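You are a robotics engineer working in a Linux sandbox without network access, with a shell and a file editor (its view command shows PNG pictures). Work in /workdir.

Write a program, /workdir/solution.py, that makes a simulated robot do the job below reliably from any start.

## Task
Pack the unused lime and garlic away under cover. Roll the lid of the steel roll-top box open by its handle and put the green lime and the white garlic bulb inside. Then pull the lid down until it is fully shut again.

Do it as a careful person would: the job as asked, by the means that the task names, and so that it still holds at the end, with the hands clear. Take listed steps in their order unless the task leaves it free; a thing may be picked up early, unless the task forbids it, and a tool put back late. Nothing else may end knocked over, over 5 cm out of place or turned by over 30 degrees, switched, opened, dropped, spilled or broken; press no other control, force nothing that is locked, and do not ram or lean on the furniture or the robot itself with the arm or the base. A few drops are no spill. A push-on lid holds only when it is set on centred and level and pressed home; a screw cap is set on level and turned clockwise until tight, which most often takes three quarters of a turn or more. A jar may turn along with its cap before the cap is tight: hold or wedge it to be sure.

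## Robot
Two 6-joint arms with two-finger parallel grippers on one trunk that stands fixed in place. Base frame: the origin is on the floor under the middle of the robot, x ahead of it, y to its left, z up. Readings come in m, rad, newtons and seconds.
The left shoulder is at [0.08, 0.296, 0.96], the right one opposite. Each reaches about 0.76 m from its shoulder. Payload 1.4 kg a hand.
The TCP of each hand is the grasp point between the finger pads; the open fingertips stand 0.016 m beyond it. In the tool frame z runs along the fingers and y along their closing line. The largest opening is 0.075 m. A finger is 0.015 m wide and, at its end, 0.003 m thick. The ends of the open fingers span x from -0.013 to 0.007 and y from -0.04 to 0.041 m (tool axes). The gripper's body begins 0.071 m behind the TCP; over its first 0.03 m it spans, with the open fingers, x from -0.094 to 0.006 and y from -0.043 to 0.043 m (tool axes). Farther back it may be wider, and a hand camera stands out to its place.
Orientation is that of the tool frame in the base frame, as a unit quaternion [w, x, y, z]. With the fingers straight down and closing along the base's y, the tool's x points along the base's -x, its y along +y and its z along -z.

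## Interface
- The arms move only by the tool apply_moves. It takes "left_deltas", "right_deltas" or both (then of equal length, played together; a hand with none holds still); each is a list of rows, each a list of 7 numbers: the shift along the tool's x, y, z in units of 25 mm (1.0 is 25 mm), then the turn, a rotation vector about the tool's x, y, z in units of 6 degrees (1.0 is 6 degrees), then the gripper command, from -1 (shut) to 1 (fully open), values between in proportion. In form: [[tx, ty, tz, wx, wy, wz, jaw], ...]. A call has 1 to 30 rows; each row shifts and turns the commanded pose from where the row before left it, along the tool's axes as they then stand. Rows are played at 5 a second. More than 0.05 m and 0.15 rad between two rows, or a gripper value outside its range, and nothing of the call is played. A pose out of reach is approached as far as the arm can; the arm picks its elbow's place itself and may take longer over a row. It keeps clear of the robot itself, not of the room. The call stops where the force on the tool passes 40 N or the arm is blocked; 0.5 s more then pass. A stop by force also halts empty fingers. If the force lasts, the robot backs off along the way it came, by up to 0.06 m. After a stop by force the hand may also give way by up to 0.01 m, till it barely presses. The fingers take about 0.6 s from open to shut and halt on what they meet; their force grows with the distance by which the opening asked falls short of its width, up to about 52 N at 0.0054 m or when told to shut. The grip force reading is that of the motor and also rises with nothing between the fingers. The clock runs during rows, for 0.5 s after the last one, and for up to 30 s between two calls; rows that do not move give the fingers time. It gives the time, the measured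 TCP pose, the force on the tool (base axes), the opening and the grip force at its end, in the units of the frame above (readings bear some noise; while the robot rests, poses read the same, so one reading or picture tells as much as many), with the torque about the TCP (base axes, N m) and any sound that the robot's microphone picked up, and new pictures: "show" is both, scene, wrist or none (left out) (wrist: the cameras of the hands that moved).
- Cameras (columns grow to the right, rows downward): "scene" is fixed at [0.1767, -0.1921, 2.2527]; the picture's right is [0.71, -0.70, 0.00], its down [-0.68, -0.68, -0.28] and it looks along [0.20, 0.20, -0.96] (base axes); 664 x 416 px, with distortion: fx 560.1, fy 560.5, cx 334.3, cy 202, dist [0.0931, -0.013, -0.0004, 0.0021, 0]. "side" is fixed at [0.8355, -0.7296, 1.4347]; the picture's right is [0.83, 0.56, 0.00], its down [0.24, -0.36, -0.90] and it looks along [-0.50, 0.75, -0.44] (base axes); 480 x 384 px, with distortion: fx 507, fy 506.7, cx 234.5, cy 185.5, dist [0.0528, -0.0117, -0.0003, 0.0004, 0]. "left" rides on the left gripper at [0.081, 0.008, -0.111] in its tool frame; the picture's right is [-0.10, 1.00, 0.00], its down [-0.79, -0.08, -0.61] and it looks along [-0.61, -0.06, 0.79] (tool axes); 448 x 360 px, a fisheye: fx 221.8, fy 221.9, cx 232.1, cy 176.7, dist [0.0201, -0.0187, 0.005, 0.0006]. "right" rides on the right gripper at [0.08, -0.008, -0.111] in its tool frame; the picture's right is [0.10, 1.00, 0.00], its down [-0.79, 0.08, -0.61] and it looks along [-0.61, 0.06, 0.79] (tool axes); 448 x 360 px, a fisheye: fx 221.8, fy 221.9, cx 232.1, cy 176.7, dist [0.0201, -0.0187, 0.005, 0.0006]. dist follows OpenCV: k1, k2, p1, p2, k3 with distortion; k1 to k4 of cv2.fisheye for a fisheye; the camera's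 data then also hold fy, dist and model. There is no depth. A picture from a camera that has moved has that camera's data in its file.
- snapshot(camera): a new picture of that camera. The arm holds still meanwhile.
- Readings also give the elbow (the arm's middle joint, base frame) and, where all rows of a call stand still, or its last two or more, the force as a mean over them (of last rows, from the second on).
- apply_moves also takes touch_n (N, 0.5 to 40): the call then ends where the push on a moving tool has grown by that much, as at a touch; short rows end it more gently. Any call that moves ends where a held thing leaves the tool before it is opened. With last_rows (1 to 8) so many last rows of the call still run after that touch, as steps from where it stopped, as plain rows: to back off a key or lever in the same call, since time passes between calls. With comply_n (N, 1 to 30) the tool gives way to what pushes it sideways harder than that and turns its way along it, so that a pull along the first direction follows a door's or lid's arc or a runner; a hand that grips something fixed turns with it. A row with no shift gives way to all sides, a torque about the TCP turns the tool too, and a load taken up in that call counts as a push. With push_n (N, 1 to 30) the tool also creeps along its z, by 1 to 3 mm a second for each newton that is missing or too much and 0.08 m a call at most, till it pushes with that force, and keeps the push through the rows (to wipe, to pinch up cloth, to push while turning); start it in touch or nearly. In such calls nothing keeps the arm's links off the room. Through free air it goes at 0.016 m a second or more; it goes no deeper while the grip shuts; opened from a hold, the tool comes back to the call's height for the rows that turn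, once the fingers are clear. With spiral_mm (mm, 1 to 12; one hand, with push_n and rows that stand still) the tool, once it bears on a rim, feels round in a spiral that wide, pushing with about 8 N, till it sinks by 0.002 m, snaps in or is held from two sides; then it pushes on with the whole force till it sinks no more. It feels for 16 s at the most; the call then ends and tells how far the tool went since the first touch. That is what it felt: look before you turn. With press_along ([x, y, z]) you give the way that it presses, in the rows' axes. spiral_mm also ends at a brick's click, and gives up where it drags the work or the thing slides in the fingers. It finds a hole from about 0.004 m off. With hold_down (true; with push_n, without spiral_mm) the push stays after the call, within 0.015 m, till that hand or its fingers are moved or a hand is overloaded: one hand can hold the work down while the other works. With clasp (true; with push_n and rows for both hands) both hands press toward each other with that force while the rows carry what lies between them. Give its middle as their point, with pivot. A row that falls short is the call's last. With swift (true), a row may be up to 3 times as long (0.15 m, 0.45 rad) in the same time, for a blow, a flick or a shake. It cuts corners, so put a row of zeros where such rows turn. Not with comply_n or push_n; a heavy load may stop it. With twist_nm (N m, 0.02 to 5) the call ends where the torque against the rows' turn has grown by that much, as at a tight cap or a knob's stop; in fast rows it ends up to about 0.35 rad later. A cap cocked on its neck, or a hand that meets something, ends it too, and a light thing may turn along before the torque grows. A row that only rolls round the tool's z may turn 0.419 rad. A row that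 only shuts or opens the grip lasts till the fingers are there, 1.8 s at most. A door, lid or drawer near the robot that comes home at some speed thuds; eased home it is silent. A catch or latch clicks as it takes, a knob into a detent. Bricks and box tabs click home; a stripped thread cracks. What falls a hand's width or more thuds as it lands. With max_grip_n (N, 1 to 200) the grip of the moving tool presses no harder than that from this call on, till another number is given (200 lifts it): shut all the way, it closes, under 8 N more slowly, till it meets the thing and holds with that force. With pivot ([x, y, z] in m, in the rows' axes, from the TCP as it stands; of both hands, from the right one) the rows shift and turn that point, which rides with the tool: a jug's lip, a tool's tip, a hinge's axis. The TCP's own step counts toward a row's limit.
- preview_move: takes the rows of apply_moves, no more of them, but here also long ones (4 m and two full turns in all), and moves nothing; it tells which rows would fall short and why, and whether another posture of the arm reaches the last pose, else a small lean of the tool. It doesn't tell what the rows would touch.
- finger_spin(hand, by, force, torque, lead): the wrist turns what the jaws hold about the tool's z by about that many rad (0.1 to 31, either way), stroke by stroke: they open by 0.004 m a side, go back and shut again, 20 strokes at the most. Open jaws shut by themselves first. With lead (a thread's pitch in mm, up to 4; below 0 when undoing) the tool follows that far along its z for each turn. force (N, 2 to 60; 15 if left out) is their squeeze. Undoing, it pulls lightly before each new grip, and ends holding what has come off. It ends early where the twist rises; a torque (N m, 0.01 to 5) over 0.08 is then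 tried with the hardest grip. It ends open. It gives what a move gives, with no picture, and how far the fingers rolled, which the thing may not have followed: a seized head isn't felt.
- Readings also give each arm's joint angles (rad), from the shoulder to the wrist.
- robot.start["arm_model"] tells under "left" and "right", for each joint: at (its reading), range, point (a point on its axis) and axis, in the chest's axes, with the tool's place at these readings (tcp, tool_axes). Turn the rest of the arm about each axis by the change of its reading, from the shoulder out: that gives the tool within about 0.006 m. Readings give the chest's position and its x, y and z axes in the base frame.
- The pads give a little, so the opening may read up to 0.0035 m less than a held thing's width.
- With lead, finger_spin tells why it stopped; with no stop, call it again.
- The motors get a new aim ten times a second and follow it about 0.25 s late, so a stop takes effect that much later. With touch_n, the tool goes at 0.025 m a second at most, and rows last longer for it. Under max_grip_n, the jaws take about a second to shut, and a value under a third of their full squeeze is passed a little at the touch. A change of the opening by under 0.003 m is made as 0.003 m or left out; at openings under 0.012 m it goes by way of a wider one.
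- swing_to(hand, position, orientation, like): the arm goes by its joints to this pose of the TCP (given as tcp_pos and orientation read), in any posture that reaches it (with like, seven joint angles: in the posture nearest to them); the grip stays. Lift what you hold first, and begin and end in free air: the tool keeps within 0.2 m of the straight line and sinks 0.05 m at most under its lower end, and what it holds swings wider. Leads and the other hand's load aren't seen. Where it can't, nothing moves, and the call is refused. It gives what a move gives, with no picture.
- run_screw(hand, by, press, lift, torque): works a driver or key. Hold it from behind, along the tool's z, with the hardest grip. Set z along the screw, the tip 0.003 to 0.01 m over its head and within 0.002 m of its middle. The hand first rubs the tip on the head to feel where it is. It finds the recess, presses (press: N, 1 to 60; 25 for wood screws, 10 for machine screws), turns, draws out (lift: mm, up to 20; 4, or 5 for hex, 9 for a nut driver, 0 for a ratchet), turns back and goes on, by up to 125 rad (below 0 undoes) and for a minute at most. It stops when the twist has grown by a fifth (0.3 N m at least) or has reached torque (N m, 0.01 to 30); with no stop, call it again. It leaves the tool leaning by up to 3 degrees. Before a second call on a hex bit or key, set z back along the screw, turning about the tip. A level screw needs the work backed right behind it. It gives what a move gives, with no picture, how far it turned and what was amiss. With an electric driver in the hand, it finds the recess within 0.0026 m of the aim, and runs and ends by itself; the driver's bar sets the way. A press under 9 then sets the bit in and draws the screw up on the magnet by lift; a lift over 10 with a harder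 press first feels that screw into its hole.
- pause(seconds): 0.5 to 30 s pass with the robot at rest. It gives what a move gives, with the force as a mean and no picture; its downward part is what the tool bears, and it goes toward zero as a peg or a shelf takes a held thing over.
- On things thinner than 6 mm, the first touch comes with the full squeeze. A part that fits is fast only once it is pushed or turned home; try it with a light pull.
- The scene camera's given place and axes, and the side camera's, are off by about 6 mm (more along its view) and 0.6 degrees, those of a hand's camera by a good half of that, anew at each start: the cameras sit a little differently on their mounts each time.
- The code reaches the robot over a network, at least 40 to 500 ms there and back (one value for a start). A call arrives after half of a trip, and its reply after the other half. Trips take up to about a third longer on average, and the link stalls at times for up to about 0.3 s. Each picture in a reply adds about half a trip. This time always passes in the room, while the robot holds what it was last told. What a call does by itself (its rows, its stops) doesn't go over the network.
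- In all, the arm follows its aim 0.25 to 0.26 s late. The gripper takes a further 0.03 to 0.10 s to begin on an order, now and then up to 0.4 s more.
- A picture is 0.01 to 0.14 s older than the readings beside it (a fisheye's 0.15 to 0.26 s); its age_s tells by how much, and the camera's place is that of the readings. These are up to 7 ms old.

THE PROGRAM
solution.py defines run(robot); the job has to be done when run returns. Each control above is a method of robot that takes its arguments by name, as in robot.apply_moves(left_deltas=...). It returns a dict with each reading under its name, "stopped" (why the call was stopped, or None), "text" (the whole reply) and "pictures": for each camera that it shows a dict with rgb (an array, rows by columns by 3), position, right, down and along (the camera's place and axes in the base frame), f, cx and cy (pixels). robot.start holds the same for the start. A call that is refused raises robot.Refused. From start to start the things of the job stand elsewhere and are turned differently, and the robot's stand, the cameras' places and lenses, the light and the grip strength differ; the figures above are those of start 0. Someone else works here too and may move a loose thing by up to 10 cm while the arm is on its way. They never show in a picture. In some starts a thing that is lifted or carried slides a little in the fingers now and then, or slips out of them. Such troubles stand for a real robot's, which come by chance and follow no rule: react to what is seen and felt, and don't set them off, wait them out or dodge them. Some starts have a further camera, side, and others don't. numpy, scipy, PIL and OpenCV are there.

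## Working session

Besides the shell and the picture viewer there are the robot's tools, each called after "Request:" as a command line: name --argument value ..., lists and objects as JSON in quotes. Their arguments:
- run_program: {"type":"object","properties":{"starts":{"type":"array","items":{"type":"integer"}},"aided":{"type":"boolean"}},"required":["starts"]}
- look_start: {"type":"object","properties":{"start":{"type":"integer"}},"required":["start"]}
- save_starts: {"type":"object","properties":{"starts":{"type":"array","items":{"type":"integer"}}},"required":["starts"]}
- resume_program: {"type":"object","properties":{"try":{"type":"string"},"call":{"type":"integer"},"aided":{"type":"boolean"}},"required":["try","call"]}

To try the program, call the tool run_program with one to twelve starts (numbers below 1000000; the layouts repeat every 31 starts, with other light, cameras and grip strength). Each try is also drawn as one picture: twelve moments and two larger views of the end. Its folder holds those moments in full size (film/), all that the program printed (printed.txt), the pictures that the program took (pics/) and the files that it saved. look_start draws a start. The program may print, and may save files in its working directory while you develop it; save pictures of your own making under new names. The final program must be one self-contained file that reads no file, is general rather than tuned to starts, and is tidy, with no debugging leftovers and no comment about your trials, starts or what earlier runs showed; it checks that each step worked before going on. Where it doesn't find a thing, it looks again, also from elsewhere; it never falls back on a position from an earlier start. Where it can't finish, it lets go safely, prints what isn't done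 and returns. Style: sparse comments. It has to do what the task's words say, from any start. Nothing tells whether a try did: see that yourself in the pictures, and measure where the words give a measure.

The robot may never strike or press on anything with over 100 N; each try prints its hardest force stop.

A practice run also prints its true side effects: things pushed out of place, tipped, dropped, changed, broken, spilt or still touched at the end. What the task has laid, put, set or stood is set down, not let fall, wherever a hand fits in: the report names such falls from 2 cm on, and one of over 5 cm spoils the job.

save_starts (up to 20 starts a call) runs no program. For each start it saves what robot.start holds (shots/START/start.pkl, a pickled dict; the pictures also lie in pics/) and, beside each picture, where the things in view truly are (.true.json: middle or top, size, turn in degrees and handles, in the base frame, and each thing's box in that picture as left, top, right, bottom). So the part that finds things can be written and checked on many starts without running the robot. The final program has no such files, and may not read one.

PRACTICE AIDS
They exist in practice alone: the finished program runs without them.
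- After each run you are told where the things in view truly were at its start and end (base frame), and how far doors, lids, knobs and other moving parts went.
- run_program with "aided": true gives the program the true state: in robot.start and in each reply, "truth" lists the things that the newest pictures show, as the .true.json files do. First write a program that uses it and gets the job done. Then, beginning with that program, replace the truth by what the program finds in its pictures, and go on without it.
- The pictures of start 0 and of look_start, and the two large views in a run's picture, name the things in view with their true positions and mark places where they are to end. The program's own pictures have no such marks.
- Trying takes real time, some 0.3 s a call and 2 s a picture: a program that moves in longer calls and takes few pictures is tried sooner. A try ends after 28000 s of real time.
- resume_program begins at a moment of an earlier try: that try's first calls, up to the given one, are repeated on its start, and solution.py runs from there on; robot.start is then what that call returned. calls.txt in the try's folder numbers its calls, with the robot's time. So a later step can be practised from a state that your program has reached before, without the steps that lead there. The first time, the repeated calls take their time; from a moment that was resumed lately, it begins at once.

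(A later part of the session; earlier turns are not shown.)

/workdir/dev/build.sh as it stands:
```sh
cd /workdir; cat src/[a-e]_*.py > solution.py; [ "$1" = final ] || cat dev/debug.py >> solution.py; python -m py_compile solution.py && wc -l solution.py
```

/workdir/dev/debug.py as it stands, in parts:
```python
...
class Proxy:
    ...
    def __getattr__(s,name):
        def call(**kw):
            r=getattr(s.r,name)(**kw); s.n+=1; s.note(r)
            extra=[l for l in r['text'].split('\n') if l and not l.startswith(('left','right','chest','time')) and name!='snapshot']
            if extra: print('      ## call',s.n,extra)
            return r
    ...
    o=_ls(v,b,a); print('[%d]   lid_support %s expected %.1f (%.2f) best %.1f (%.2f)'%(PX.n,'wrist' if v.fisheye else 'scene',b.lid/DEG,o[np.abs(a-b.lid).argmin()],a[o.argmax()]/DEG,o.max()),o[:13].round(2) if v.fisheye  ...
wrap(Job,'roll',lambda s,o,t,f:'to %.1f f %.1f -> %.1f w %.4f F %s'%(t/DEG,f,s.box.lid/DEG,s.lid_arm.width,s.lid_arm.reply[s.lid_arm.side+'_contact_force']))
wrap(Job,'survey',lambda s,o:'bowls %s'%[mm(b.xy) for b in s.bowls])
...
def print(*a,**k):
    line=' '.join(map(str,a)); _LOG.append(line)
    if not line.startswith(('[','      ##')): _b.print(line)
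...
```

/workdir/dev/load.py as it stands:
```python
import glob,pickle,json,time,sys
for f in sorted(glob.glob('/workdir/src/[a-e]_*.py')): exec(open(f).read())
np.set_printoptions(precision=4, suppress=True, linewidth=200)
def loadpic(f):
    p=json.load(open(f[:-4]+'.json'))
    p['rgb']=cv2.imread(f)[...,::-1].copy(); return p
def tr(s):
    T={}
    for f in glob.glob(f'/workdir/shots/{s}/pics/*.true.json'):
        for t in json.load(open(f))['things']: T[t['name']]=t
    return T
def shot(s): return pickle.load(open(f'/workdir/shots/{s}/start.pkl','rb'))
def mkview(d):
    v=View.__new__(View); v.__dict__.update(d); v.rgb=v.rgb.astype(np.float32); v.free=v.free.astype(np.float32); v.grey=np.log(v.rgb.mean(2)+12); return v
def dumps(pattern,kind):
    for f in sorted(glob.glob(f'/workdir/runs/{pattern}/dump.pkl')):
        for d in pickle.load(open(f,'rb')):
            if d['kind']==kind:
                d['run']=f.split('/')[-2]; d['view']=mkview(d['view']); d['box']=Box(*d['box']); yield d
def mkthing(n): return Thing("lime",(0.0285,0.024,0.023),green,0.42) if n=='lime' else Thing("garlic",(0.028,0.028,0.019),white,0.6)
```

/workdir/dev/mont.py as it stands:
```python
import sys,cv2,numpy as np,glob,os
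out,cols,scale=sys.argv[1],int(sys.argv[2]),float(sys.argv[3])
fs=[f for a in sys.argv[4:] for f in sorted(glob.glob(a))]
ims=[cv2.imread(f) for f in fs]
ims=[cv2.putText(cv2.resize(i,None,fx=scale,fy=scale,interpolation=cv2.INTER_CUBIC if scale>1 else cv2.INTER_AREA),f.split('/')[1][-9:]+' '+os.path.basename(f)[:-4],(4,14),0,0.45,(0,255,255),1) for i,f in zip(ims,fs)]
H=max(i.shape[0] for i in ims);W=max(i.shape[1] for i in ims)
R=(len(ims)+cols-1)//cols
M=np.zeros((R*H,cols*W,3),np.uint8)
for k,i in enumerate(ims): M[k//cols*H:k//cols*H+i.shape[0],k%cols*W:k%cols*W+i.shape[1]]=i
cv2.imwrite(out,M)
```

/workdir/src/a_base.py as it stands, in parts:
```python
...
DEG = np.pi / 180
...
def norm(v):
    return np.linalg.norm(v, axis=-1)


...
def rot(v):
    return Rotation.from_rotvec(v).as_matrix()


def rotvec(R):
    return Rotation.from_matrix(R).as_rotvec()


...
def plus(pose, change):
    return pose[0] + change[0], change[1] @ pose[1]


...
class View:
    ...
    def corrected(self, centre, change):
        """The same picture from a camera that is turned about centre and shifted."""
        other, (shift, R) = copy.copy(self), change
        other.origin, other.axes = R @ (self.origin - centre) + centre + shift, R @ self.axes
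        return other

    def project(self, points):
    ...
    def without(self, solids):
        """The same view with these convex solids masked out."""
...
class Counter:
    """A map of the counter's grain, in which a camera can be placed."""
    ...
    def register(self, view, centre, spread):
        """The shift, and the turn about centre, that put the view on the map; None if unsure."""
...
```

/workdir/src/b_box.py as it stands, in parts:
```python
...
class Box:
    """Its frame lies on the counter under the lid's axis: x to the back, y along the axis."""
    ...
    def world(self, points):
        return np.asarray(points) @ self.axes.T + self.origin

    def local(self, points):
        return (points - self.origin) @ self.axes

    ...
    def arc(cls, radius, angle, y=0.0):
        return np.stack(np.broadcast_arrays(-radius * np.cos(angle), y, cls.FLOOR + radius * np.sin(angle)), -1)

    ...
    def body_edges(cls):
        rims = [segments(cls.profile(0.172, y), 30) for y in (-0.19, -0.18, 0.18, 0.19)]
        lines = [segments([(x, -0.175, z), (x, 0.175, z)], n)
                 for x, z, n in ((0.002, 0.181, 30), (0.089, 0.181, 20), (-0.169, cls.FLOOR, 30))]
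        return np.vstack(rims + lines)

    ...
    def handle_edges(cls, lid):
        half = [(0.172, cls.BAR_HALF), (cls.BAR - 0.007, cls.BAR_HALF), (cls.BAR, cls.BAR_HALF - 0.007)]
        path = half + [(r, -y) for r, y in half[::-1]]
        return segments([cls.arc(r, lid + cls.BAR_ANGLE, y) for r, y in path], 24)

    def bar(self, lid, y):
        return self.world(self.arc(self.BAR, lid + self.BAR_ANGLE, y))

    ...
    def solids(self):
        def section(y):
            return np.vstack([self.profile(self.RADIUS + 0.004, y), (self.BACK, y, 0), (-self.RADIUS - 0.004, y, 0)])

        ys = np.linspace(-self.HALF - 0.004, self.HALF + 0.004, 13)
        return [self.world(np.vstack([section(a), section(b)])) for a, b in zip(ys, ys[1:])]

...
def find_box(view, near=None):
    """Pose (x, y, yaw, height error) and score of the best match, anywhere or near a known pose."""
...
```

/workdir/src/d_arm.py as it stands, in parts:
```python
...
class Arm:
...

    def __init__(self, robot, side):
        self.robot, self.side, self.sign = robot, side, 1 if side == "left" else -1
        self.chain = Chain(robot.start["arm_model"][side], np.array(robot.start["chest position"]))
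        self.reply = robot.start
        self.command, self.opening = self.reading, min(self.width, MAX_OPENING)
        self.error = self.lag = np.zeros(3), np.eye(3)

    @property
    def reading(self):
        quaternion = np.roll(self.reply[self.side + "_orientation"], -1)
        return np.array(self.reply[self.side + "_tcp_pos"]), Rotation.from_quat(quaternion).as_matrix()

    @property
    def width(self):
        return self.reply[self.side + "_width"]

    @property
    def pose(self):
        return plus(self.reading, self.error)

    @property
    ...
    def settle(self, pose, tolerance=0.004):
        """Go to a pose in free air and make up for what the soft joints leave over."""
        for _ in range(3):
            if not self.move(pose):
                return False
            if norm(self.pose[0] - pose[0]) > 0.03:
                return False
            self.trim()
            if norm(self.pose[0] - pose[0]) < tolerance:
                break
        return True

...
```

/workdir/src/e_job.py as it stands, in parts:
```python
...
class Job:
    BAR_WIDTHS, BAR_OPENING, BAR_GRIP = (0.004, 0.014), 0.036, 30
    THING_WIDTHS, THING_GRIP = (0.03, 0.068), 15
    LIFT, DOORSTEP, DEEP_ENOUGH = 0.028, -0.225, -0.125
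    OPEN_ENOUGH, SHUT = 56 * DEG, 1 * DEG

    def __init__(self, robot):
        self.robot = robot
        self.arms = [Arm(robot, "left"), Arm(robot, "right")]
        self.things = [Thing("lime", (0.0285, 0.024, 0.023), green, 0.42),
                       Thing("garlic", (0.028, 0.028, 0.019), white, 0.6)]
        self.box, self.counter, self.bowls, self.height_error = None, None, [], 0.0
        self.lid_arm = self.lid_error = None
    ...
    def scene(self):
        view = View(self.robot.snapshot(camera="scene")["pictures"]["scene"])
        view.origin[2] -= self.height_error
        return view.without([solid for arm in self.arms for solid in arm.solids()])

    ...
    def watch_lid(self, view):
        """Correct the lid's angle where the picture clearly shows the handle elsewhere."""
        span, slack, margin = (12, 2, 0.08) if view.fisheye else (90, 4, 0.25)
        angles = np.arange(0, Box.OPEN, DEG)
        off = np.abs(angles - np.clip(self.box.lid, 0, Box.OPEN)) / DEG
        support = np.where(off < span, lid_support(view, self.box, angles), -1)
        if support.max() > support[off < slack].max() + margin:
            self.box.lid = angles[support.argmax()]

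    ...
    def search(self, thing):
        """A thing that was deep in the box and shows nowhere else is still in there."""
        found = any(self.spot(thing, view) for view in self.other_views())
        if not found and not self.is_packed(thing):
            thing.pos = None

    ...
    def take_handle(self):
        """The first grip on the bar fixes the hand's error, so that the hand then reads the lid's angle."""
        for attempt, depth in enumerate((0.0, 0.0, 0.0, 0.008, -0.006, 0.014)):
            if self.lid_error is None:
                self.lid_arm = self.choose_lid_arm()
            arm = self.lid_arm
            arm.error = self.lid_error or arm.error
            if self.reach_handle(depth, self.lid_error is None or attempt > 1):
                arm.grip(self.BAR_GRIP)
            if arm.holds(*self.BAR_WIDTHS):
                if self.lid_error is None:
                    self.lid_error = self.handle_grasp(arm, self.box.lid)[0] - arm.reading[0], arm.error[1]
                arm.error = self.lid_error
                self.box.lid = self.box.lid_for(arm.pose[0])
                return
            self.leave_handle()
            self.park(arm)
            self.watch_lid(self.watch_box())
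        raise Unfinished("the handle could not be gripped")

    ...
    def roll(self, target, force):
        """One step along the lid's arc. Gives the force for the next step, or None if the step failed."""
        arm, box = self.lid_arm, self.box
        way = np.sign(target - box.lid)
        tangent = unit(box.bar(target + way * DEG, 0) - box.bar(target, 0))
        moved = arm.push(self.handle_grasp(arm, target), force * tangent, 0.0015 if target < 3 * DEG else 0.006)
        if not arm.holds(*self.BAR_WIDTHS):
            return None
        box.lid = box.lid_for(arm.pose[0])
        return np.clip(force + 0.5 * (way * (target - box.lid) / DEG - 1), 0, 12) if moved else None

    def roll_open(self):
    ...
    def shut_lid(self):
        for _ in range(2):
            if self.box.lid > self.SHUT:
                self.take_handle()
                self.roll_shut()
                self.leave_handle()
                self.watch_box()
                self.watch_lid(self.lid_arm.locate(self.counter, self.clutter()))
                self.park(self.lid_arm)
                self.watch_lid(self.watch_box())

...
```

View /workdir/runs/010_start44/film.png

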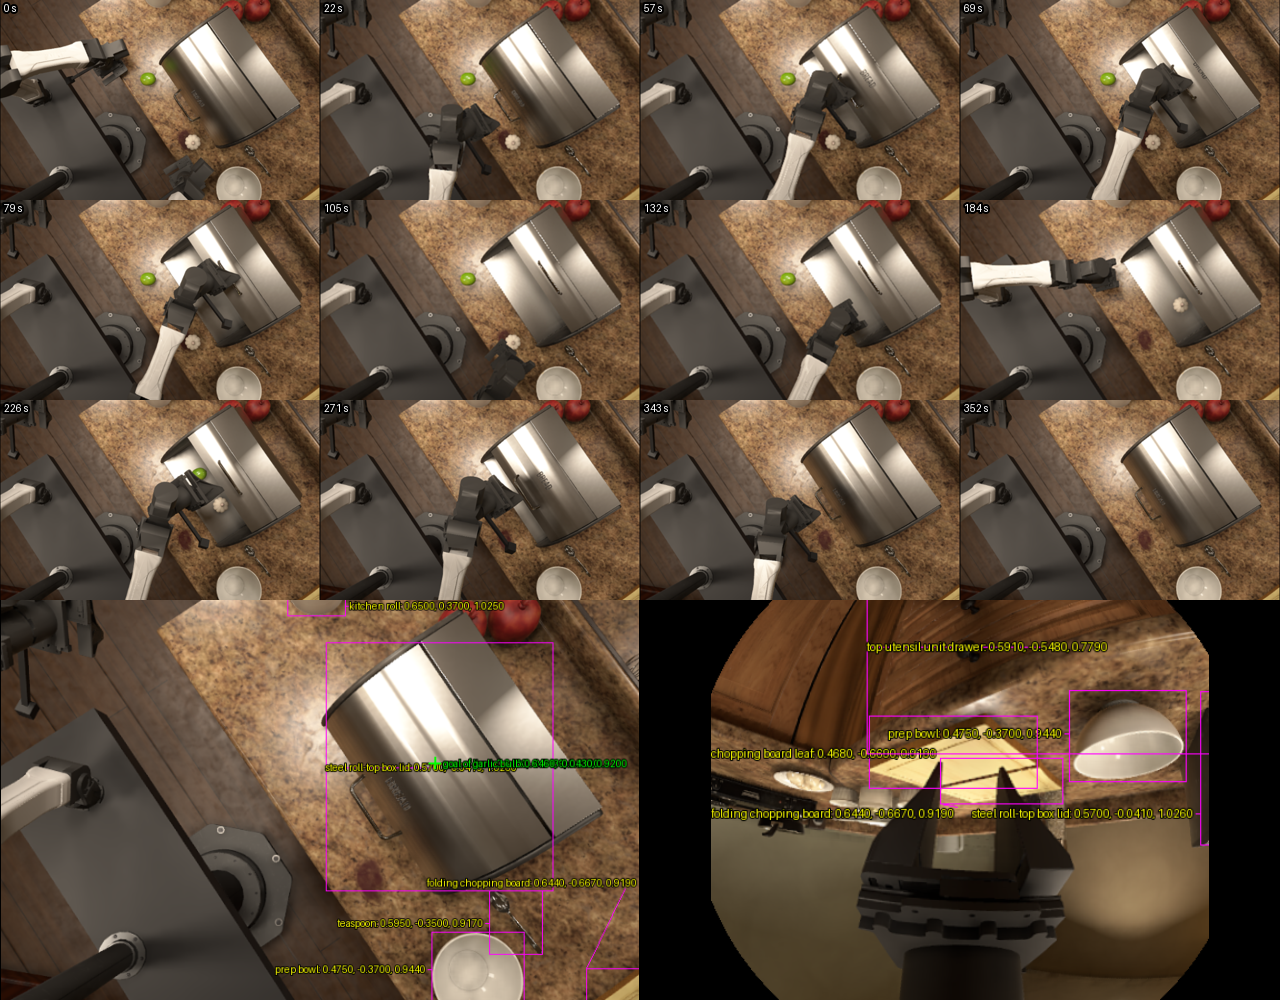

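```bash
cd /workdir && sed -n 86,170p runs/010_start44/log.txt | grep -v "stops so far: 1'\]" | cut -c1-220; grep -l "stops so far" runs/010_*/log.txt; grep -h "lid_support" runs/010_*/log.txt | cut -c1-170
```

```text
[103 216s]   find garlic scene reach None -> [602, -118, 942] yaw -172 score 0.73 
[106]   find_box [686.3 -53. ] yaw -1.4 dz 0 score 0.45 
[108 230s]   settle True [596, -66, 1136] off [0, 1, 2] rot [ 0.4 -0.2  0. ] lag [-4, -1, 2]
[109 232s]   settle True [606, -66, 1132] off [-1, 0, -2] rot [-0.4  0.  -0.2] lag [-5, -1, -1]
[112 236s]   settle True [639, -67, 1120] off [1, 1, 4] rot [ 0.2 -0.6  0.1] lag [-1, 1, 13]
[113 240s]   grip w 0.0056 force 29.8 at [640, -66, 1122]
[113 240s]   take_handle right lid 65.3 err [-7, -14, 6]
[114 243s]   roll to 59.3 f 2.0 -> 60.8 w 0.0056 F [6.8, 3.6, 1.6]
[115 245s]   roll to 54.8 f 2.2 -> 56.2 w 0.0059 F [6.6, 2.7, 2.0]
[116 247s]   roll to 50.2 f 2.5 -> 50.7 w 0.0059 F [2.6, 1.5, 0.2]
[117 249s]   roll to 44.7 f 2.2 -> 47.0 w 0.0057 F [7.2, 3.2, 1.7]
[118 251s]   roll to 41.0 f 2.9 -> 45.9 w 0.0056 F [10.7, 4.5, 2.9]
[119 253s]   roll to 39.9 f 4.8 -> 44.6 w 0.0057 F [8.0, 1.6, -0.9]
[120 255s]   roll to 38.6 f 6.7 -> 43.3 w 0.0056 F [9.1, 1.1, 1.7]
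[121 257s]   roll to 37.3 f 8.5 -> 41.9 w 0.0055 F [8.4, 1.0, 3.3]
[122 259s]   roll to 35.9 f 10.3 -> 41.2 w 0.0055 F [12.1, 0.9, 5.3]
[123 260s]   roll to 35.2 f 12.0 -> 40.5 w 0.0055 F [10.1, 0.5, 3.5]
[124 262s]   roll to 34.5 f 12.0 -> 40.2 w 0.0055 F [11.6, 0.3, 4.8]
      ## call 125 ['stops so far: 1', 'stopped in row 3 (right hand): the arm was blocked; the commanded pose is now the measured one']
[125 264s]   roll to 34.2 f 12.0 -> 37.7 w 0.0057 F [-6.1, -1.7, -1.0]
[129]   find_box [685.3 -52.7] yaw -1.0 dz 0 score 0.46 
[130 271s]   locate right True n [336, 285, 275] err [-4, -13, 4] rot [ 1.1 -0.4 -2.7]
[130]   lid_support wrist expected 37.7 (0.18) best 36.0 (0.29) [-0.09 -0.09 -0.09 -0.08 -0.08 -0.06 -0.04 -0.    0.03  0.05  0.05  0.04  0.02] 
[132]   find_box [686.8 -52.7] yaw -1.4 dz 0 score 0.50 
[132]   lid_support scene expected 37.7 (0.23) best 37.0 (0.36)  
[134]   find_box [685.3 -52.7] yaw -1.0 dz 0 score 0.46 
[137 292s]   settle True [519, -65, 1107] off [-1, -1, 3] rot [0.4 0.1 0.2] lag [5, 5, 1]
[140 297s]   settle True [526, -65, 1100] off [1, 1, -4] rot [-0.3  0.4 -0.1] lag [3, 4, 1]
[142 300s]   settle True [552, -65, 1077] off [1, 0, -1] rot [-0.2 -0.   0. ] lag [4, 4, 5]
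[143 304s]   grip w 0.0062 force 32.8 at [552, -65, 1073]
[143 304s]   take_handle right lid 37.0 err [-7, -14, 6]
[144 307s]   roll to 31.0 f 2.0 -> 34.2 w 0.0062 F [5.0, 2.7, 4.0]
[145 309s]   roll to 28.2 f 3.1 -> 28.4 w 0.0062 F [2.7, 2.8, 3.6]
[146 311s]   roll to 22.4 f 2.7 -> 20.7 w 0.0061 F [2.7, 3.8, 3.6]
[147 313s]   roll to 14.7 f 1.3 -> 13.3 w 0.0059 F [2.1, 3.2, 2.4]
[148 315s]   roll to 8.8 f 0.1 -> 9.5 w 0.0059 F [1.3, 1.7, 1.8]
[149 316s]   roll to 6.3 f 0.0 -> 6.8 w 0.0057 F [-0.3, 0.7, 1.5]
[150 318s]   roll to 4.3 f 0.0 -> 5.0 w 0.0057 F [1.4, 2.1, 1.5]
[151 321s]   roll to 2.5 f 0.0 -> 2.9 w 0.0057 F [1.2, 2.2, 0.6]
[152 323s]   roll to 0.4 f 0.0 -> 1.0 w 0.0059 F [0.1, 2.7, 2.0]
[153 325s]   roll to -1.5 f 0.0 -> -0.5 w 0.0059 F [-0.7, 1.1, -0.3]
[154 328s]   roll to -3.0 f 0.0 -> -0.9 w 0.0059 F [0.0, 3.0, 4.2]
[155 330s]   roll to -3.4 f 0.6 -> -0.9 w 0.0057 F [-0.4, 0.9, 4.2]
[156 332s]   roll to -3.4 f 1.3 -> -1.0 w 0.0057 F [-3.0, -0.3, 3.0]
[157 334s]   roll to -3.5 f 2.0 -> -1.1 w 0.0057 F [-1.1, 0.3, 4.4]
[158 336s]   roll to -3.6 f 2.7 -> -1.2 w 0.0057 F [-3.1, -1.9, 4.3]
[162]   find_box [684.5 -52.5] yaw -1.3 dz 0 score 0.60 
[163 343s]   locate right True n [193, 162, 160] err [-2, -15, 4] rot [ 1.   0.2 -2.7]
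[163]   lid_support wrist expected -1.2 (0.19) best 21.0 (0.19) [ 0.19  0.17  0.13  0.07  0.03  0.02  0.01  0.    0.    0.   -0.   -0.01  0.  ] 
[165]   find_box [684.5 -52.5] yaw -1.3 dz 0 score 0.60 
[165]   lid_support scene expected -1.2 (0.43) best 3.0 (0.46)  
The lime and the garlic are in the box and its lid is shut.
runs/010_start44/log.txt
[43]   lid_support scene expected 61.7 (0.29) best 61.0 (0.41)  
[127]   lid_support wrist expected -0.5 (0.23) best 0.0 (0.23) [ 0.23  0.21  0.15  0.09  0.05  0.02  0.   -0.    0.    0.01 -0.   -0.02 -0.02] 
[129]   lid_support scene expected -0.5 (0.35) best 4.0 (0.59)  
[48]   lid_support scene expected 63.1 (0.27) best 64.0 (0.67)  
[130]   lid_support wrist expected -0.8 (0.17) best 20.0 (0.20) [ 0.17  0.15  0.12  0.08  0.06  0.03  0.02  0.    0.   -0.   -0.   -0.   -0.  ] 
[132]   lid_support scene expected -0.8 (0.41) best 4.0 (0.43)  
[47]   lid_support scene expected 61.8 (0.52) best 61.0 (0.57)  
[128]   lid_support wrist expected -0.2 (0.18) best 20.0 (0.20) [ 0.18  0.16  0.12  0.08  0.05  0.03  0.02  0.01  0.    0.    0.   -0.    0.  ] 
[130]   lid_support scene expected -0.2 (0.31) best 3.0 (0.32)  
[57]   lid_support scene expected 71.4 (0.38) best 69.0 (0.39)  
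[148]   lid_support wrist expected -1.6 (0.19) best 0.0 (0.19) [ 0.19  0.17  0.13  0.08  0.05  0.02  0.01  0.01  0.    0.   -0.   -0.    0.  ] 
[150]   lid_support scene expected -1.6 (0.25) best 73.0 (0.28)  
[54]   lid_support scene expected 74.3 (0.13) best 76.0 (0.41)  
[138]   lid_support wrist expected 0.1 (0.16) best 0.0 (0.16) [0.16 0.15 0.11 0.07 0.04 0.02 0.01 0.   0.   0.   0.   0.   0.01] 
[140]   lid_support scene expected 0.1 (0.25) best 54.0 (0.29)  
[50]   lid_support scene expected 63.5 (0.19) best 64.0 (0.19)  
[134]   lid_support wrist expected -1.2 (0.19) best 20.0 (0.22) [ 0.19  0.15  0.11  0.07  0.05  0.03  0.02  0.01  0.01  0.   -0.   -0.01 -0.01] 
[136]   lid_support scene expected -1.2 (0.38) best 3.0 (0.43)  
[47]   lid_support scene expected 63.2 (0.66) best 63.0 (0.66)  
[130]   lid_support wrist expected -0.2 (0.13) best 20.0 (0.20) [ 0.13  0.11  0.08  0.06  0.04  0.02  0.01  0.   -0.   -0.   -0.    0.    0.  ] 
[132]   lid_support scene expected -0.2 (0.29) best 4.0 (0.50)  
[45]   lid_support scene expected 64.3 (0.54) best 64.0 (0.54)  
[145]   lid_support wrist expected -1.7 (0.19) best 0.0 (0.19) [ 0.19  0.16  0.11  0.08  0.05  0.03  0.02  0.01 -0.   -0.   -0.    0.01  0.02] 
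[147]   lid_support scene expected -1.7 (0.24) best 15.0 (0.28)  
[47]   lid_support scene expected 62.8 (0.12) best 61.0 (0.25)  
[132]   lid_support wrist expected -1.5 (0.16) best 20.0 (0.16) [ 0.16  0.14  0.12  0.09  0.06  0.04  0.02  0.    0.    0.01  0.    0.   -0.01] 
[134]   lid_support scene expected -1.5 (0.24) best 3.0 (0.27)  
[52]   lid_support scene expected 70.2 (0.43) best 69.0 (0.76)  
[138]   lid_support wrist expected -0.1 (0.22) best 0.0 (0.22) [ 0.22  0.19  0.14  0.07  0.03  0.01  0.01  0.    0.   -0.   -0.01 -0.01 -0.02] 
[140]   lid_support scene expected -0.1 (0.41) best 1.0 (0.41)  
[47]   lid_support scene expected 64.2 (0.52) best 62.0 (0.66)  
[128]   lid_support wrist expected -2.1 (0.22) best 0.0 (0.22) [0.22 0.19 0.14 0.09 0.06 0.03 0.01 0.01 0.   0.   0.   0.   0.01] 
[130]   lid_support scene expected -2.1 (0.39) best 4.0 (0.45)  
[49]   lid_support scene expected 64.7 (0.18) best 64.0 (0.61)  
[130]   lid_support wrist expected 37.7 (0.18) best 36.0 (0.29) [-0.09 -0.09 -0.09 -0.08 -0.08 -0.06 -0.04 -0.    0.03  0.05  0.05  0.04  0.02] 
[132]   lid_support scene expected 37.7 (0.23) best 37.0 (0.36)  
[163]   lid_support wrist expected -1.2 (0.19) best 21.0 (0.19) [ 0.19  0.17  0.13  0.07  0.03  0.02  0.01  0.    0.    0.   -0.   -0.01  0.  ] 
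[165]   lid_support scene expected -1.2 (0.43) best 3.0 (0.46)  
```

```bash
cd /workdir && cp solution.py dev/sol_keep.py && cat > solution.py <<'E'
import numpy as np
def run(robot):
    S=robot.start
    print({k:S[k] for k in S if k.startswith('right')})
    for c in ('right','scene','side'):
        try: robot.snapshot(camera=c)
        except Exception as e: print(c,e)
    print([t for t in S.get('truth',[]) if 'roll-top' in t['name']])
E
sed -n 10,44p runs/010_start44/log.txt | cut -c1-130
```

```text
[14 34s]   settle True [478, -67, 963] off [1, 1, 0] rot [0.  0.2 0.2] lag [-2, -3, 1]
[15 38s]   grip w 0.0064 force 55.4 at [479, -66, 963]
[15 38s]   take_handle right lid -0.0 err [-7, -14, 6]
[16 41s]   roll to 6.0 f 2.0 -> 2.9 w 0.0062 F [-2.9, -3.5, -5.3]
[17 43s]   roll to 8.9 f 3.1 -> 6.6 w 0.0062 F [-3.2, -3.5, -5.3]
[18 45s]   roll to 12.6 f 3.7 -> 11.0 w 0.0062 F [-5.3, -4.2, -6.8]
[19 47s]   roll to 17.0 f 4.0 -> 14.5 w 0.0062 F [-5.7, -3.3, -7.1]
[20 49s]   roll to 20.5 f 4.8 -> 20.0 w 0.0064 F [-6.0, -4.6, -6.8]
[21 51s]   roll to 26.0 f 4.5 -> 26.3 w 0.0064 F [-5.4, -3.8, -6.6]
[22 53s]   roll to 32.3 f 3.8 -> 33.2 w 0.0064 F [1.2, 0.9, -2.8]
[23 55s]   roll to 39.2 f 2.9 -> 38.4 w 0.0062 F [-5.5, -3.2, -4.1]
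[24 57s]   roll to 44.4 f 2.8 -> 42.8 w 0.0061 F [-5.6, -3.7, -4.4]
[25 59s]   roll to 48.8 f 3.1 -> 46.7 w 0.0062 F [-2.2, 0.0, 0.7]
[26 61s]   roll to 52.7 f 3.7 -> 52.3 w 0.0062 F [-0.4, 0.5, 0.6]
[27]   find_box [681.  -52.5] yaw -0.4 dz 0 score 0.44 
[28 63s]   roll to 54.8 f 3.3 -> 53.9 w 0.0062 F [-2.6, -1.6, -0.9]
[29]   find_box [681.  -52.5] yaw -0.4 dz 0 score 0.45 
[30 66s]   roll to 56.9 f 3.3 -> 56.2 w 0.0061 F [-4.2, -2.5, -2.0]
[31]   find_box [681.  -52.5] yaw -0.4 dz 0 score 0.44 
[32 69s]   roll to 59.2 f 3.1 -> 59.1 w 0.0060 F [-1.9, -1.2, -0.4]
[33]   find_box [680.  -52.5] yaw -0.2 dz 0 score 0.44 
[34 71s]   roll to 62.3 f 2.7 -> 61.7 w 0.0059 F [-4.6, -2.6, -2.3]
[35]   find_box [680.3 -52.5] yaw -0.2 dz 0 score 0.44 
[36 74s]   roll to 64.6 f 2.5 -> 63.7 w 0.0059 F [-6.9, -3.5, -3.7]
[37]   find_box [681.  -52.5] yaw -0.5 dz 0 score 0.44 
[38 76s]   roll to 66.6 f 2.4 -> 65.0 w 0.0059 F [-4.7, -1.8, 0.7]
[39]   find_box [681.5 -52.5] yaw -0.4 dz 0 score 0.46 
[40 79s]   roll to 67.8 f 2.8 -> 66.1 w 0.0059 F [-8.2, -1.5, -1.3]
[41]   find_box [686.3 -52.7] yaw -1.4 dz 0 score 0.47 
[43]   find_box [686.5 -53. ] yaw -1.5 dz 0 score 0.47 
[49]   find_box [686.5 -53. ] yaw -1.5 dz 0 score 0.51 
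[49]   lid_support scene expected 64.7 (0.18) best 64.0 (0.61)  
[50]   find_box [686.5 -53. ] yaw -1.5 dz 0 score 0.51 
[50 97s]   find lime scene reach None -> [438, 111, 932] yaw -32 score 0.98 
[50 97s]   find garlic scene reach None -> [443, -172, 932] yaw -26 score 0.99 
```

Request:
resume_program --try "010_start44" --call 123 --aided true

```text
start 44: the program ran to its end; ended at 262 s after 3 calls; force stops 0; side effects: bread bin lid is still touched; bread bin lid does not stay where it was left; picture: runs/011_start44/film.png
truly, at the start (base frame, m): steel roll-top box lid middle [0.565, -0.043, 1.026], turned to -0.0 degrees (shut 0.0, open 78.0); lime middle [0.433, 0.118, 0.933], turned -33.0 degrees; garlic bulb middle [0.439, -0.165, 0.936], turned -126.0 degrees; prep bowl middle [0.475, -0.37, 0.944], turned 90.0 degrees; teaspoon middle [0.595, -0.35, 0.917], turned 94.0 degrees; left pantry cupboard door middle [0.395, 0.273, 0.51], turned to 0.0 degrees (shut 0.0, open 108.0); kitchen roll middle [0.65, 0.37, 1.025], turned 90.0 degrees; steel roll-top box middle [0.631, -0.043, 1.002], turned -90.0 degrees; right pantry cupboard door middle [0.395, -0.071, 0.51], turned to 0.0 degrees (shut 0.0, open 108.0); top utensil unit drawer middle [0.591, -0.548, 0.779], slid to 0.0 (shut 0.0, open 0.47)
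truly, at the end (base frame, m): steel roll-top box lid middle [0.667, -0.043, 1.072], turned to 41.4 degrees (shut 0.0, open 78.0); lime middle [0.594, 0.025, 0.943], turned -9.0 degrees; garlic bulb middle [0.598, -0.111, 0.946], turned -144.0 degrees; steel roll-top box middle [0.636, -0.043, 1.002], turned -91.0 degrees; teaspoon middle [0.595, -0.35, 0.917], turned 94.0 degrees; pomegranate middle [0.816, 0.145, 0.955], turned 162.0 degrees; prep bowl middle [0.475, -0.37, 0.944], turned 90.0 degrees; pomegranate middle [0.9, 0.105, 0.954], turned 90.0 degrees; kitchen roll middle [0.65, 0.37, 1.025], turned 90.0 degrees
truly, parts that move: steel roll-top box lid turns from 0 (shut) to 78 (open) degrees: -0 at the start, -0 to 63.1 on the way, 41.4 at the end; left pantry cupboard door turns from 0 (shut) to 108 (open) degrees: 0 at the start, 0 to 0 on the way, 0 at the end; right pantry cupboard door turns from 0 (shut) to 108 (open) degrees: 0 at the start, 0 to 0 on the way, 0 at the end; top utensil unit drawer slides from 0 (shut) to 470 (open) mm: 0 at the start, 0 to 0 on the way, 0 at the end; chopping board leaf turns from 180 (shut) to 0 (open) degrees: -0 at the start, -0 to -0 on the way, -0 at the end
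{'right_tcp_pos': [0.5713, -0.0467, 1.0729], 'right_orientation': [-0.296, 0.656, -0.626, 0.299], 'right_contact_force': [9.6, -0.4, 3.3], 'right_mean force': [10.98, 0.89, 3.02], 'right_torque': [-0.59, -1.79, 0.05], 'right_width': 0.0055, 'right_grasp_force': 29.4, 'right_joint angles': [0.656, 0.698, 0.0, 0.827, 0.853, 2.044, -1.152], 'right_elbow': [0.2099, -0.184, 1.1621], "right joints allow a turn about the tool's z of": [3.142, -0.873]}
side no such camera
[{'name': 'steel roll-top box lid', 'centre': [0.668, -0.043, 1.073], 'handles': [[0.558, -0.041, 1.085]], 'moves': 'turns', 'axis': [0.02, 1.0, 0.0], 'pivot': [0.68, -0.043, 0.92], 'now': 41.5, 'shut_open': [0.0, 78.0]}, {'name': 'steel roll-top box', 'centre': [0.636, -0.043, 1.002], 'size': [0.38, 0.262, 0.185], 'yaw': -91.0, 'tilt': 0, 'foot_top_z': [0.91, 1.095]}]
```

```bash
cd /workdir && ls runs/011_start44/pics | tail; python dev/mont.py /tmp/m.png 2 1.5 $(ls runs/011_start44/pics/*.png | tail -2)
```

```text
156_right.json
156_right.png
157_scene.json
157_scene.png
```

View /tmp/m.png

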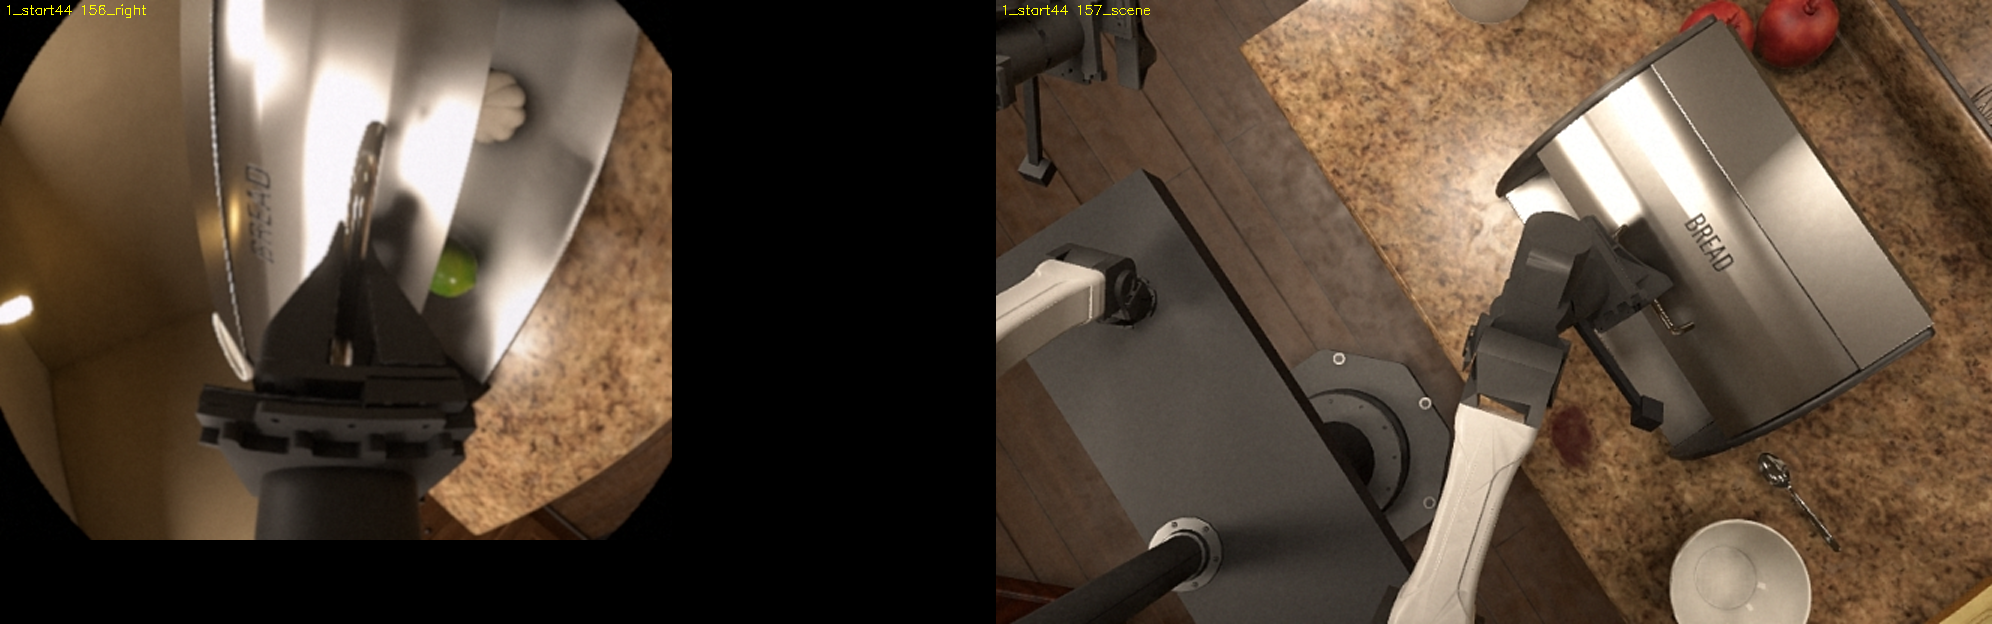

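```bash
cd /workdir && cp dev/sol_keep.py solution.py && ls runs/010_start44/pics | head -12; cat > dev/t12.py <<'E'
exec(open('dev/load.py').read())
f=sorted(glob.glob('runs/010_start44/pics/*scene.png'))
sc=View(loadpic(f[1])); pose,s=find_box(sc); print(f[1],pose,s); sc.origin[2]-=pose[3]
C=Counter(sc.without(Box(pose).solids()))
v2=View(loadpic('runs/011_start44/pics/157_scene.png')); v2.origin[2]-=pose[3]
p2,s=find_box(v2,pose[:3]); box=Box(p2); print(p2,s)
w=View(loadpic('runs/011_start44/pics/156_right.png'))
p=np.array([0.5713,-0.0467,1.0729]); R=Rotation.from_quat([0.656,-0.626,0.299,-0.296]).as_matrix()
err=(np.array([-0.004,-0.013,0.004]),rot(np.radians([1.1,-0.4,-2.7])))
w=w.corrected(p,err); p,R=plus((p,R),err)
ch=C.register(w.without(box.solids()),p,(0.02,0.08)); print(ch and (ch[0],np.degrees(rotvec(ch[1]))))
if ch: w=w.corrected(p,ch); p,R=plus((p,R),ch)
print('tcp local',box.local(p),'bar in tool',(box.bar(41.5*DEG,0)-p)@R,'tip radius',norm((box.local(p+0.016*R[:,2])-0.01*Z)*(1,0,1)))
im=cv2.resize(w.rgb.astype(np.uint8)[...,::-1],None,fx=2.5,fy=2.5,interpolation=cv2.INTER_CUBIC)
for e in np.vstack([box.world(Box.handle_edges(41.5*DEG)),box.world(Box.body_edges())]):
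    u=(w.project(e).mean(0)+0.5)*2.5; cv2.circle(im,tuple(u.astype(int)),2,(0,255,0),-1)
for z in (0.016,0,-0.016,-0.032):
    u=(w.project(p+R@np.array([0.005,0,z]))+0.5)*2.5; cv2.circle(im,tuple(u.astype(int)),3,(0,0,255),-1)
cv2.imwrite('/tmp/m.png',im)
E
python dev/t12.py
```

```text
000_left.json
000_left.png
000_right.json
000_right.png
000_scene.json
000_scene.png
007_scene.json
007_scene.png
010_right.json
010_right.png
011_scene.json
011_scene.png
runs/010_start44/pics/007_scene.png [ 0.6788 -0.0522 -0.0021  0.0023] 0.5768547643983355
[ 0.6865 -0.053  -0.0257  0.    ] 0.4984299256508322
(array([ 0.0036, -0.0029,  0.0032]), array([ 0.0564, -0.888 , -0.5943]))
tcp local [-0.1153 -0.0125  0.1701] bar in tool [-0.0126  0.0004 -0.0085] tip radius 0.18194866592455528
```

View /tmp/m.png

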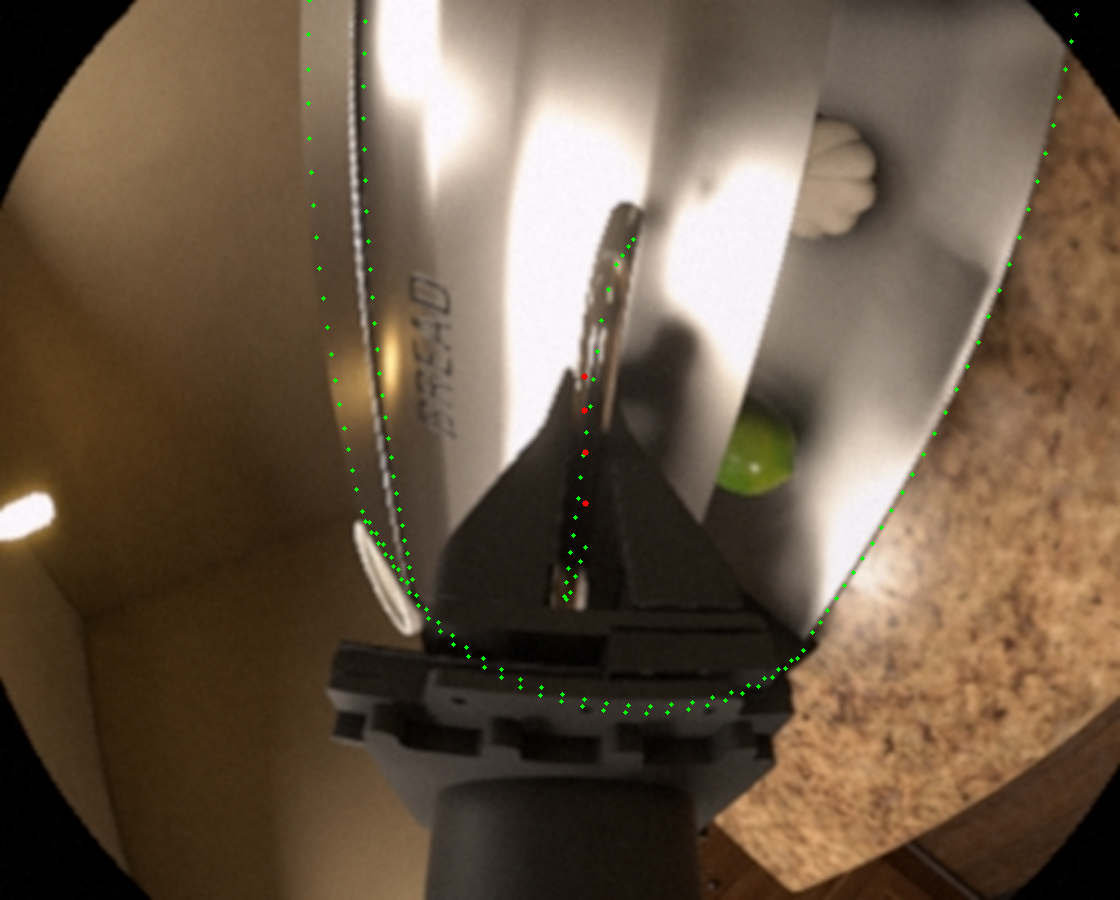

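```bash
cd /workdir && cat > dev/t13.py <<'E'
import re,glob,sys,numpy as np
for f in sorted(glob.glob(f'runs/{sys.argv[1]}/log.txt')):
    L=open(f).read().split('\n'); err=None; out=[]
    for l in L:
        m=re.search(r'locate \w+ \w+ n .* err (\[.*?\])',l)
        if m: err=np.array(eval(m[1]))
        m=re.search(r'take_handle (\w+) lid (\S+) err (\[.*?\])',l)
        if m:
            d=err-np.array(eval(m[3]))
            out.append('%s lid %s'%(m[1],m[2])+(' depth %.1f lateral %.1f'%((d[0]-d[2])*.707,(d[0]+d[2])*.707) if not out else ''))
    T=[abs(eval(m[1])[1]) for l in L for m in [re.search(r'roll to.* T (\[.*?\])',l)] if m]
    print(f.split('/')[1],out,T and max(T))
E
python dev/t13.py '010*'
```

```text
010_start31 ['left lid -0.0 depth 0.7 lateral 3.5', 'left lid 62.5'] []
010_start33 ['right lid -0.0 depth 1.4 lateral 2.8', 'right lid 62.9'] []
010_start34 ['right lid -0.0 depth 2.1 lateral 2.1', 'right lid 62.6'] []
010_start35 ['right lid -0.0 depth -2.1 lateral 2.1', 'right lid 71.7'] []
010_start37 ['right lid -0.0 depth 1.4 lateral 0.0', 'right lid 74.8'] []
010_start38 ['right lid -0.0 depth -2.1 lateral 0.7', 'right lid 63.5'] []
010_start39 ['right lid -0.0 depth 0.7 lateral -0.7', 'right lid 63.4'] []
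010_start40 ['right lid -0.0 depth 2.1 lateral -2.1', 'right lid 64.9'] []
010_start41 ['right lid -0.0 depth 0.7 lateral 7.8', 'right lid 63.3'] []
010_start42 ['left lid -0.0 depth -0.7 lateral 0.7', 'left lid 70.2'] []
010_start43 ['right lid -0.0 depth 2.1 lateral 2.1', 'right lid 64.9'] []
010_start44 ['right lid -0.0 depth 1.4 lateral 1.4', 'right lid 65.3', 'right lid 37.0'] []
```

```bash
cd /workdir && cat > solution.py <<'E'
def run(robot):
    r=robot.snapshot(camera='scene')
    print([(t['centre'],t.get('yaw'),t.get('tilt')) for t in r.get('truth',[]) if 'pome' in t['name']])
E
sed -n 44,52p runs/010_start35/log.txt | cut -c1-120
```

```text
[46]   find_box [ 682.8 -130.2] yaw -0.3 dz 0 score 0.47 
[47 86s]   roll to 73.6 f 3.8 -> 71.6 w 0.0072 F [-9.2, -0.7, -1.5]
[48]   find_box [ 684.3 -130.7] yaw -0.7 dz 0 score 0.47 
[49 89s]   roll to 74.2 f 4.3 -> 72.1 w 0.0072 F [-7.7, 0.5, -0.6]
[50]   find_box [ 685.8 -131. ] yaw -1.1 dz 0 score 0.47 
[52]   find_box [ 685.8 -131. ] yaw -1.1 dz 0 score 0.47 
[57]   find_box [ 685.8 -131. ] yaw -1.1 dz 0 score 0.50 
[57]   lid_support scene expected 71.4 (0.38) best 69.0 (0.39)  
[58]   find_box [ 686. -131.] yaw -1.0 dz 0 score 0.50 
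```

Request:
resume_program --try "010_start35" --call 31 --aided true

```text
start 35: the program ran to its end; ended at 67 s after 1 calls; force stops 0; side effects: bread bin lid is still touched; picture: runs/012_start35/film.png
truly, at the start (base frame, m): steel roll-top box lid middle [0.565, -0.123, 1.026], turned to -0.0 degrees (shut 0.0, open 78.0); lime middle [0.47, 0.12, 0.933], turned 138.0 degrees; garlic bulb middle [0.442, -0.266, 0.936], turned -171.0 degrees; prep bowl middle [0.475, -0.42, 0.944], turned 90.0 degrees; teaspoon middle [0.595, -0.4, 0.917], turned 94.0 degrees; kitchen roll middle [0.65, 0.32, 1.025], turned 90.0 degrees; left pantry cupboard door middle [0.395, 0.223, 0.51], turned to 0.0 degrees (shut 0.0, open 108.0); steel roll-top box middle [0.631, -0.123, 1.002], turned -90.0 degrees; right pantry cupboard door middle [0.395, -0.121, 0.51], turned to 0.0 degrees (shut 0.0, open 108.0)
truly, at the end (base frame, m): steel roll-top box lid middle [0.708, -0.123, 1.069], turned to 58.5 degrees (shut 0.0, open 78.0); lime middle [0.47, 0.12, 0.933], turned 138.0 degrees; bread bin top [0.64, -0.123, 0.92], turned -90.0 degrees; garlic bulb middle [0.442, -0.266, 0.936], turned -171.0 degrees; steel roll-top box middle [0.631, -0.123, 1.002], turned -90.0 degrees; teaspoon middle [0.595, -0.4, 0.917], turned 94.0 degrees; pomegranate middle [0.815, 0.065, 0.955], turned 160.0 degrees; prep bowl middle [0.475, -0.42, 0.944], turned 90.0 degrees; pomegranate middle [0.9, 0.025, 0.954], turned 90.0 degrees; kitchen roll middle [0.65, 0.32, 1.025], turned 90.0 degrees
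truly, parts that move: steel roll-top box lid turns from 0 (shut) to 78 (open) degrees: -0 at the start, -0 to 58.5 on the way, 58.5 at the end; left pantry cupboard door turns from 0 (shut) to 108 (open) degrees: 0 at the start, 0 to 0 on the way, 0 at the end; right pantry cupboard door turns from 0 (shut) to 108 (open) degrees: 0 at the start, 0 to 0 on the way, 0 at the end; chopping board leaf turns from 180 (shut) to 0 (open) degrees: -0 at the start, -0 to -0 on the way, -0 at the end
[([0.815, 0.065, 0.955], 160.0, 0), ([0.9, 0.025, 0.954], 90.0, 0)]
```

Request:
resume_program --try "010_start35" --call 52 --aided true

```text
start 35: the program ran to its end; ended at 92 s after 1 calls; force stops 0; side effects: bread bin lid is still touched; picture: runs/013_start35/film.png
truly, at the start (base frame, m): steel roll-top box lid middle [0.565, -0.123, 1.026], turned to -0.0 degrees (shut 0.0, open 78.0); lime middle [0.47, 0.12, 0.933], turned 138.0 degrees; garlic bulb middle [0.442, -0.266, 0.936], turned -171.0 degrees; prep bowl middle [0.475, -0.42, 0.944], turned 90.0 degrees; teaspoon middle [0.595, -0.4, 0.917], turned 94.0 degrees; kitchen roll middle [0.65, 0.32, 1.025], turned 90.0 degrees; left pantry cupboard door middle [0.395, 0.223, 0.51], turned to 0.0 degrees (shut 0.0, open 108.0); steel roll-top box middle [0.631, -0.123, 1.002], turned -90.0 degrees; right pantry cupboard door middle [0.395, -0.121, 0.51], turned to 0.0 degrees (shut 0.0, open 108.0)
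truly, at the end (base frame, m): steel roll-top box lid middle [0.742, -0.125, 1.06], turned to 70.3 degrees (shut 0.0, open 78.0); lime middle [0.47, 0.12, 0.933], turned 138.0 degrees; bread bin top [0.645, -0.123, 0.92], turned -91.0 degrees; garlic bulb middle [0.442, -0.266, 0.936], turned -171.0 degrees; steel roll-top box middle [0.636, -0.123, 1.002], turned -91.0 degrees; pomegranate middle [0.815, 0.065, 0.955], turned 160.0 degrees; teaspoon middle [0.595, -0.4, 0.917], turned 94.0 degrees; pomegranate middle [0.9, 0.025, 0.954], turned 90.0 degrees; prep bowl middle [0.475, -0.42, 0.944], turned 90.0 degrees; kitchen roll middle [0.65, 0.32, 1.025], turned 90.0 degrees; utensil crock middle [0.85, 0.23, 0.99], turned 90.0 degrees
truly, parts that move: steel roll-top box lid turns from 0 (shut) to 78 (open) degrees: -0 at the start, -0 to 70.3 on the way, 70.3 at the end; left pantry cupboard door turns from 0 (shut) to 108 (open) degrees: 0 at the start, 0 to 0 on the way, 0 at the end; right pantry cupboard door turns from 0 (shut) to 108 (open) degrees: 0 at the start, 0 to 0 on the way, 0 at the end
[([0.815, 0.065, 0.955], 160.0, 0), ([0.9, 0.025, 0.954], 90.0, 0)]
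```

```bash
cd /workdir && python - <<'E'
def sub(f, a, b):
    s=open(f).read(); assert s.count(a)==1,(f,a,s.count(a))
    open(f,'w').write(s.replace(a,b))
D='src/d_arm.py'; E='src/e_job.py'; G='dev/debug.py'
sub(E,"(12, 2, 0.08) if view.fisheye else (90, 4, 0.25)","(12, 1.01, 0.04) if view.fisheye else (90, 7, 0.25)")
sub(E,"enumerate((0.0, 0.0, 0.0, 0.008, -0.006, 0.014))","enumerate((-0.002, -0.002, -0.002, 0.006, -0.008, 0.012))")
sub(E,"OPEN_ENOUGH, SHUT = 56 * DEG, 1 * DEG","OPEN_ENOUGH, SHUT = 56 * DEG, 1.5 * DEG")
sub(E,'''        """One step along the lid's arc. Gives the force for the next step, or None if the step failed."""''','''        """One step along the lid's arc. Gives the force for the next step, or None if the grip is lost or binds."""''')
sub(E,'''        return np.clip(force + 0.5 * (way * (target - box.lid) / DEG - 1), 0, 12) if moved else None
''','''        if not moved or abs(arm.torque @ box.axes[:, 1]) > self.BINDING:
            return None
        return np.clip(force + 0.5 * (way * (target - box.lid) / DEG - 1), 0, 12)
''')
sub(E,"    BAR_WIDTHS, BAR_OPENING, BAR_GRIP = (0.004, 0.014), 0.036, 30\n","    BAR_WIDTHS, BAR_OPENING, BAR_GRIP, BINDING = (0.004, 0.014), 0.036, 30, 1.3\n")
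sub(E,'''        for _ in range(2):
            if self.box.lid > self.SHUT:''','''        for _ in range(3):
            if self.box.lid > self.SHUT:''')
sub(D,'''    @property
    def pose(self):''','''    @property
    def torque(self):
        return np.array(self.reply[self.side + "_torque"])

    @property
    def pose(self):''')
sub(G,"w %.4f F %s'%(t/DEG,f,s.box.lid/DEG,s.lid_arm.width,s.lid_arm.reply[s.lid_arm.side+'_contact_force'])","w %.4f F %s T %s'%(t/DEG,f,s.box.lid/DEG,s.lid_arm.width,s.lid_arm.reply[s.lid_arm.side+'_contact_force'],s.lid_arm.torque.tolist())")
sub(G,"if l and not l.startswith(('left','right','chest','time'))","if l and not l.startswith(('left','right','chest','time','stops so'))")
E
sh dev/build.sh
```

```text
1222 solution.py
```

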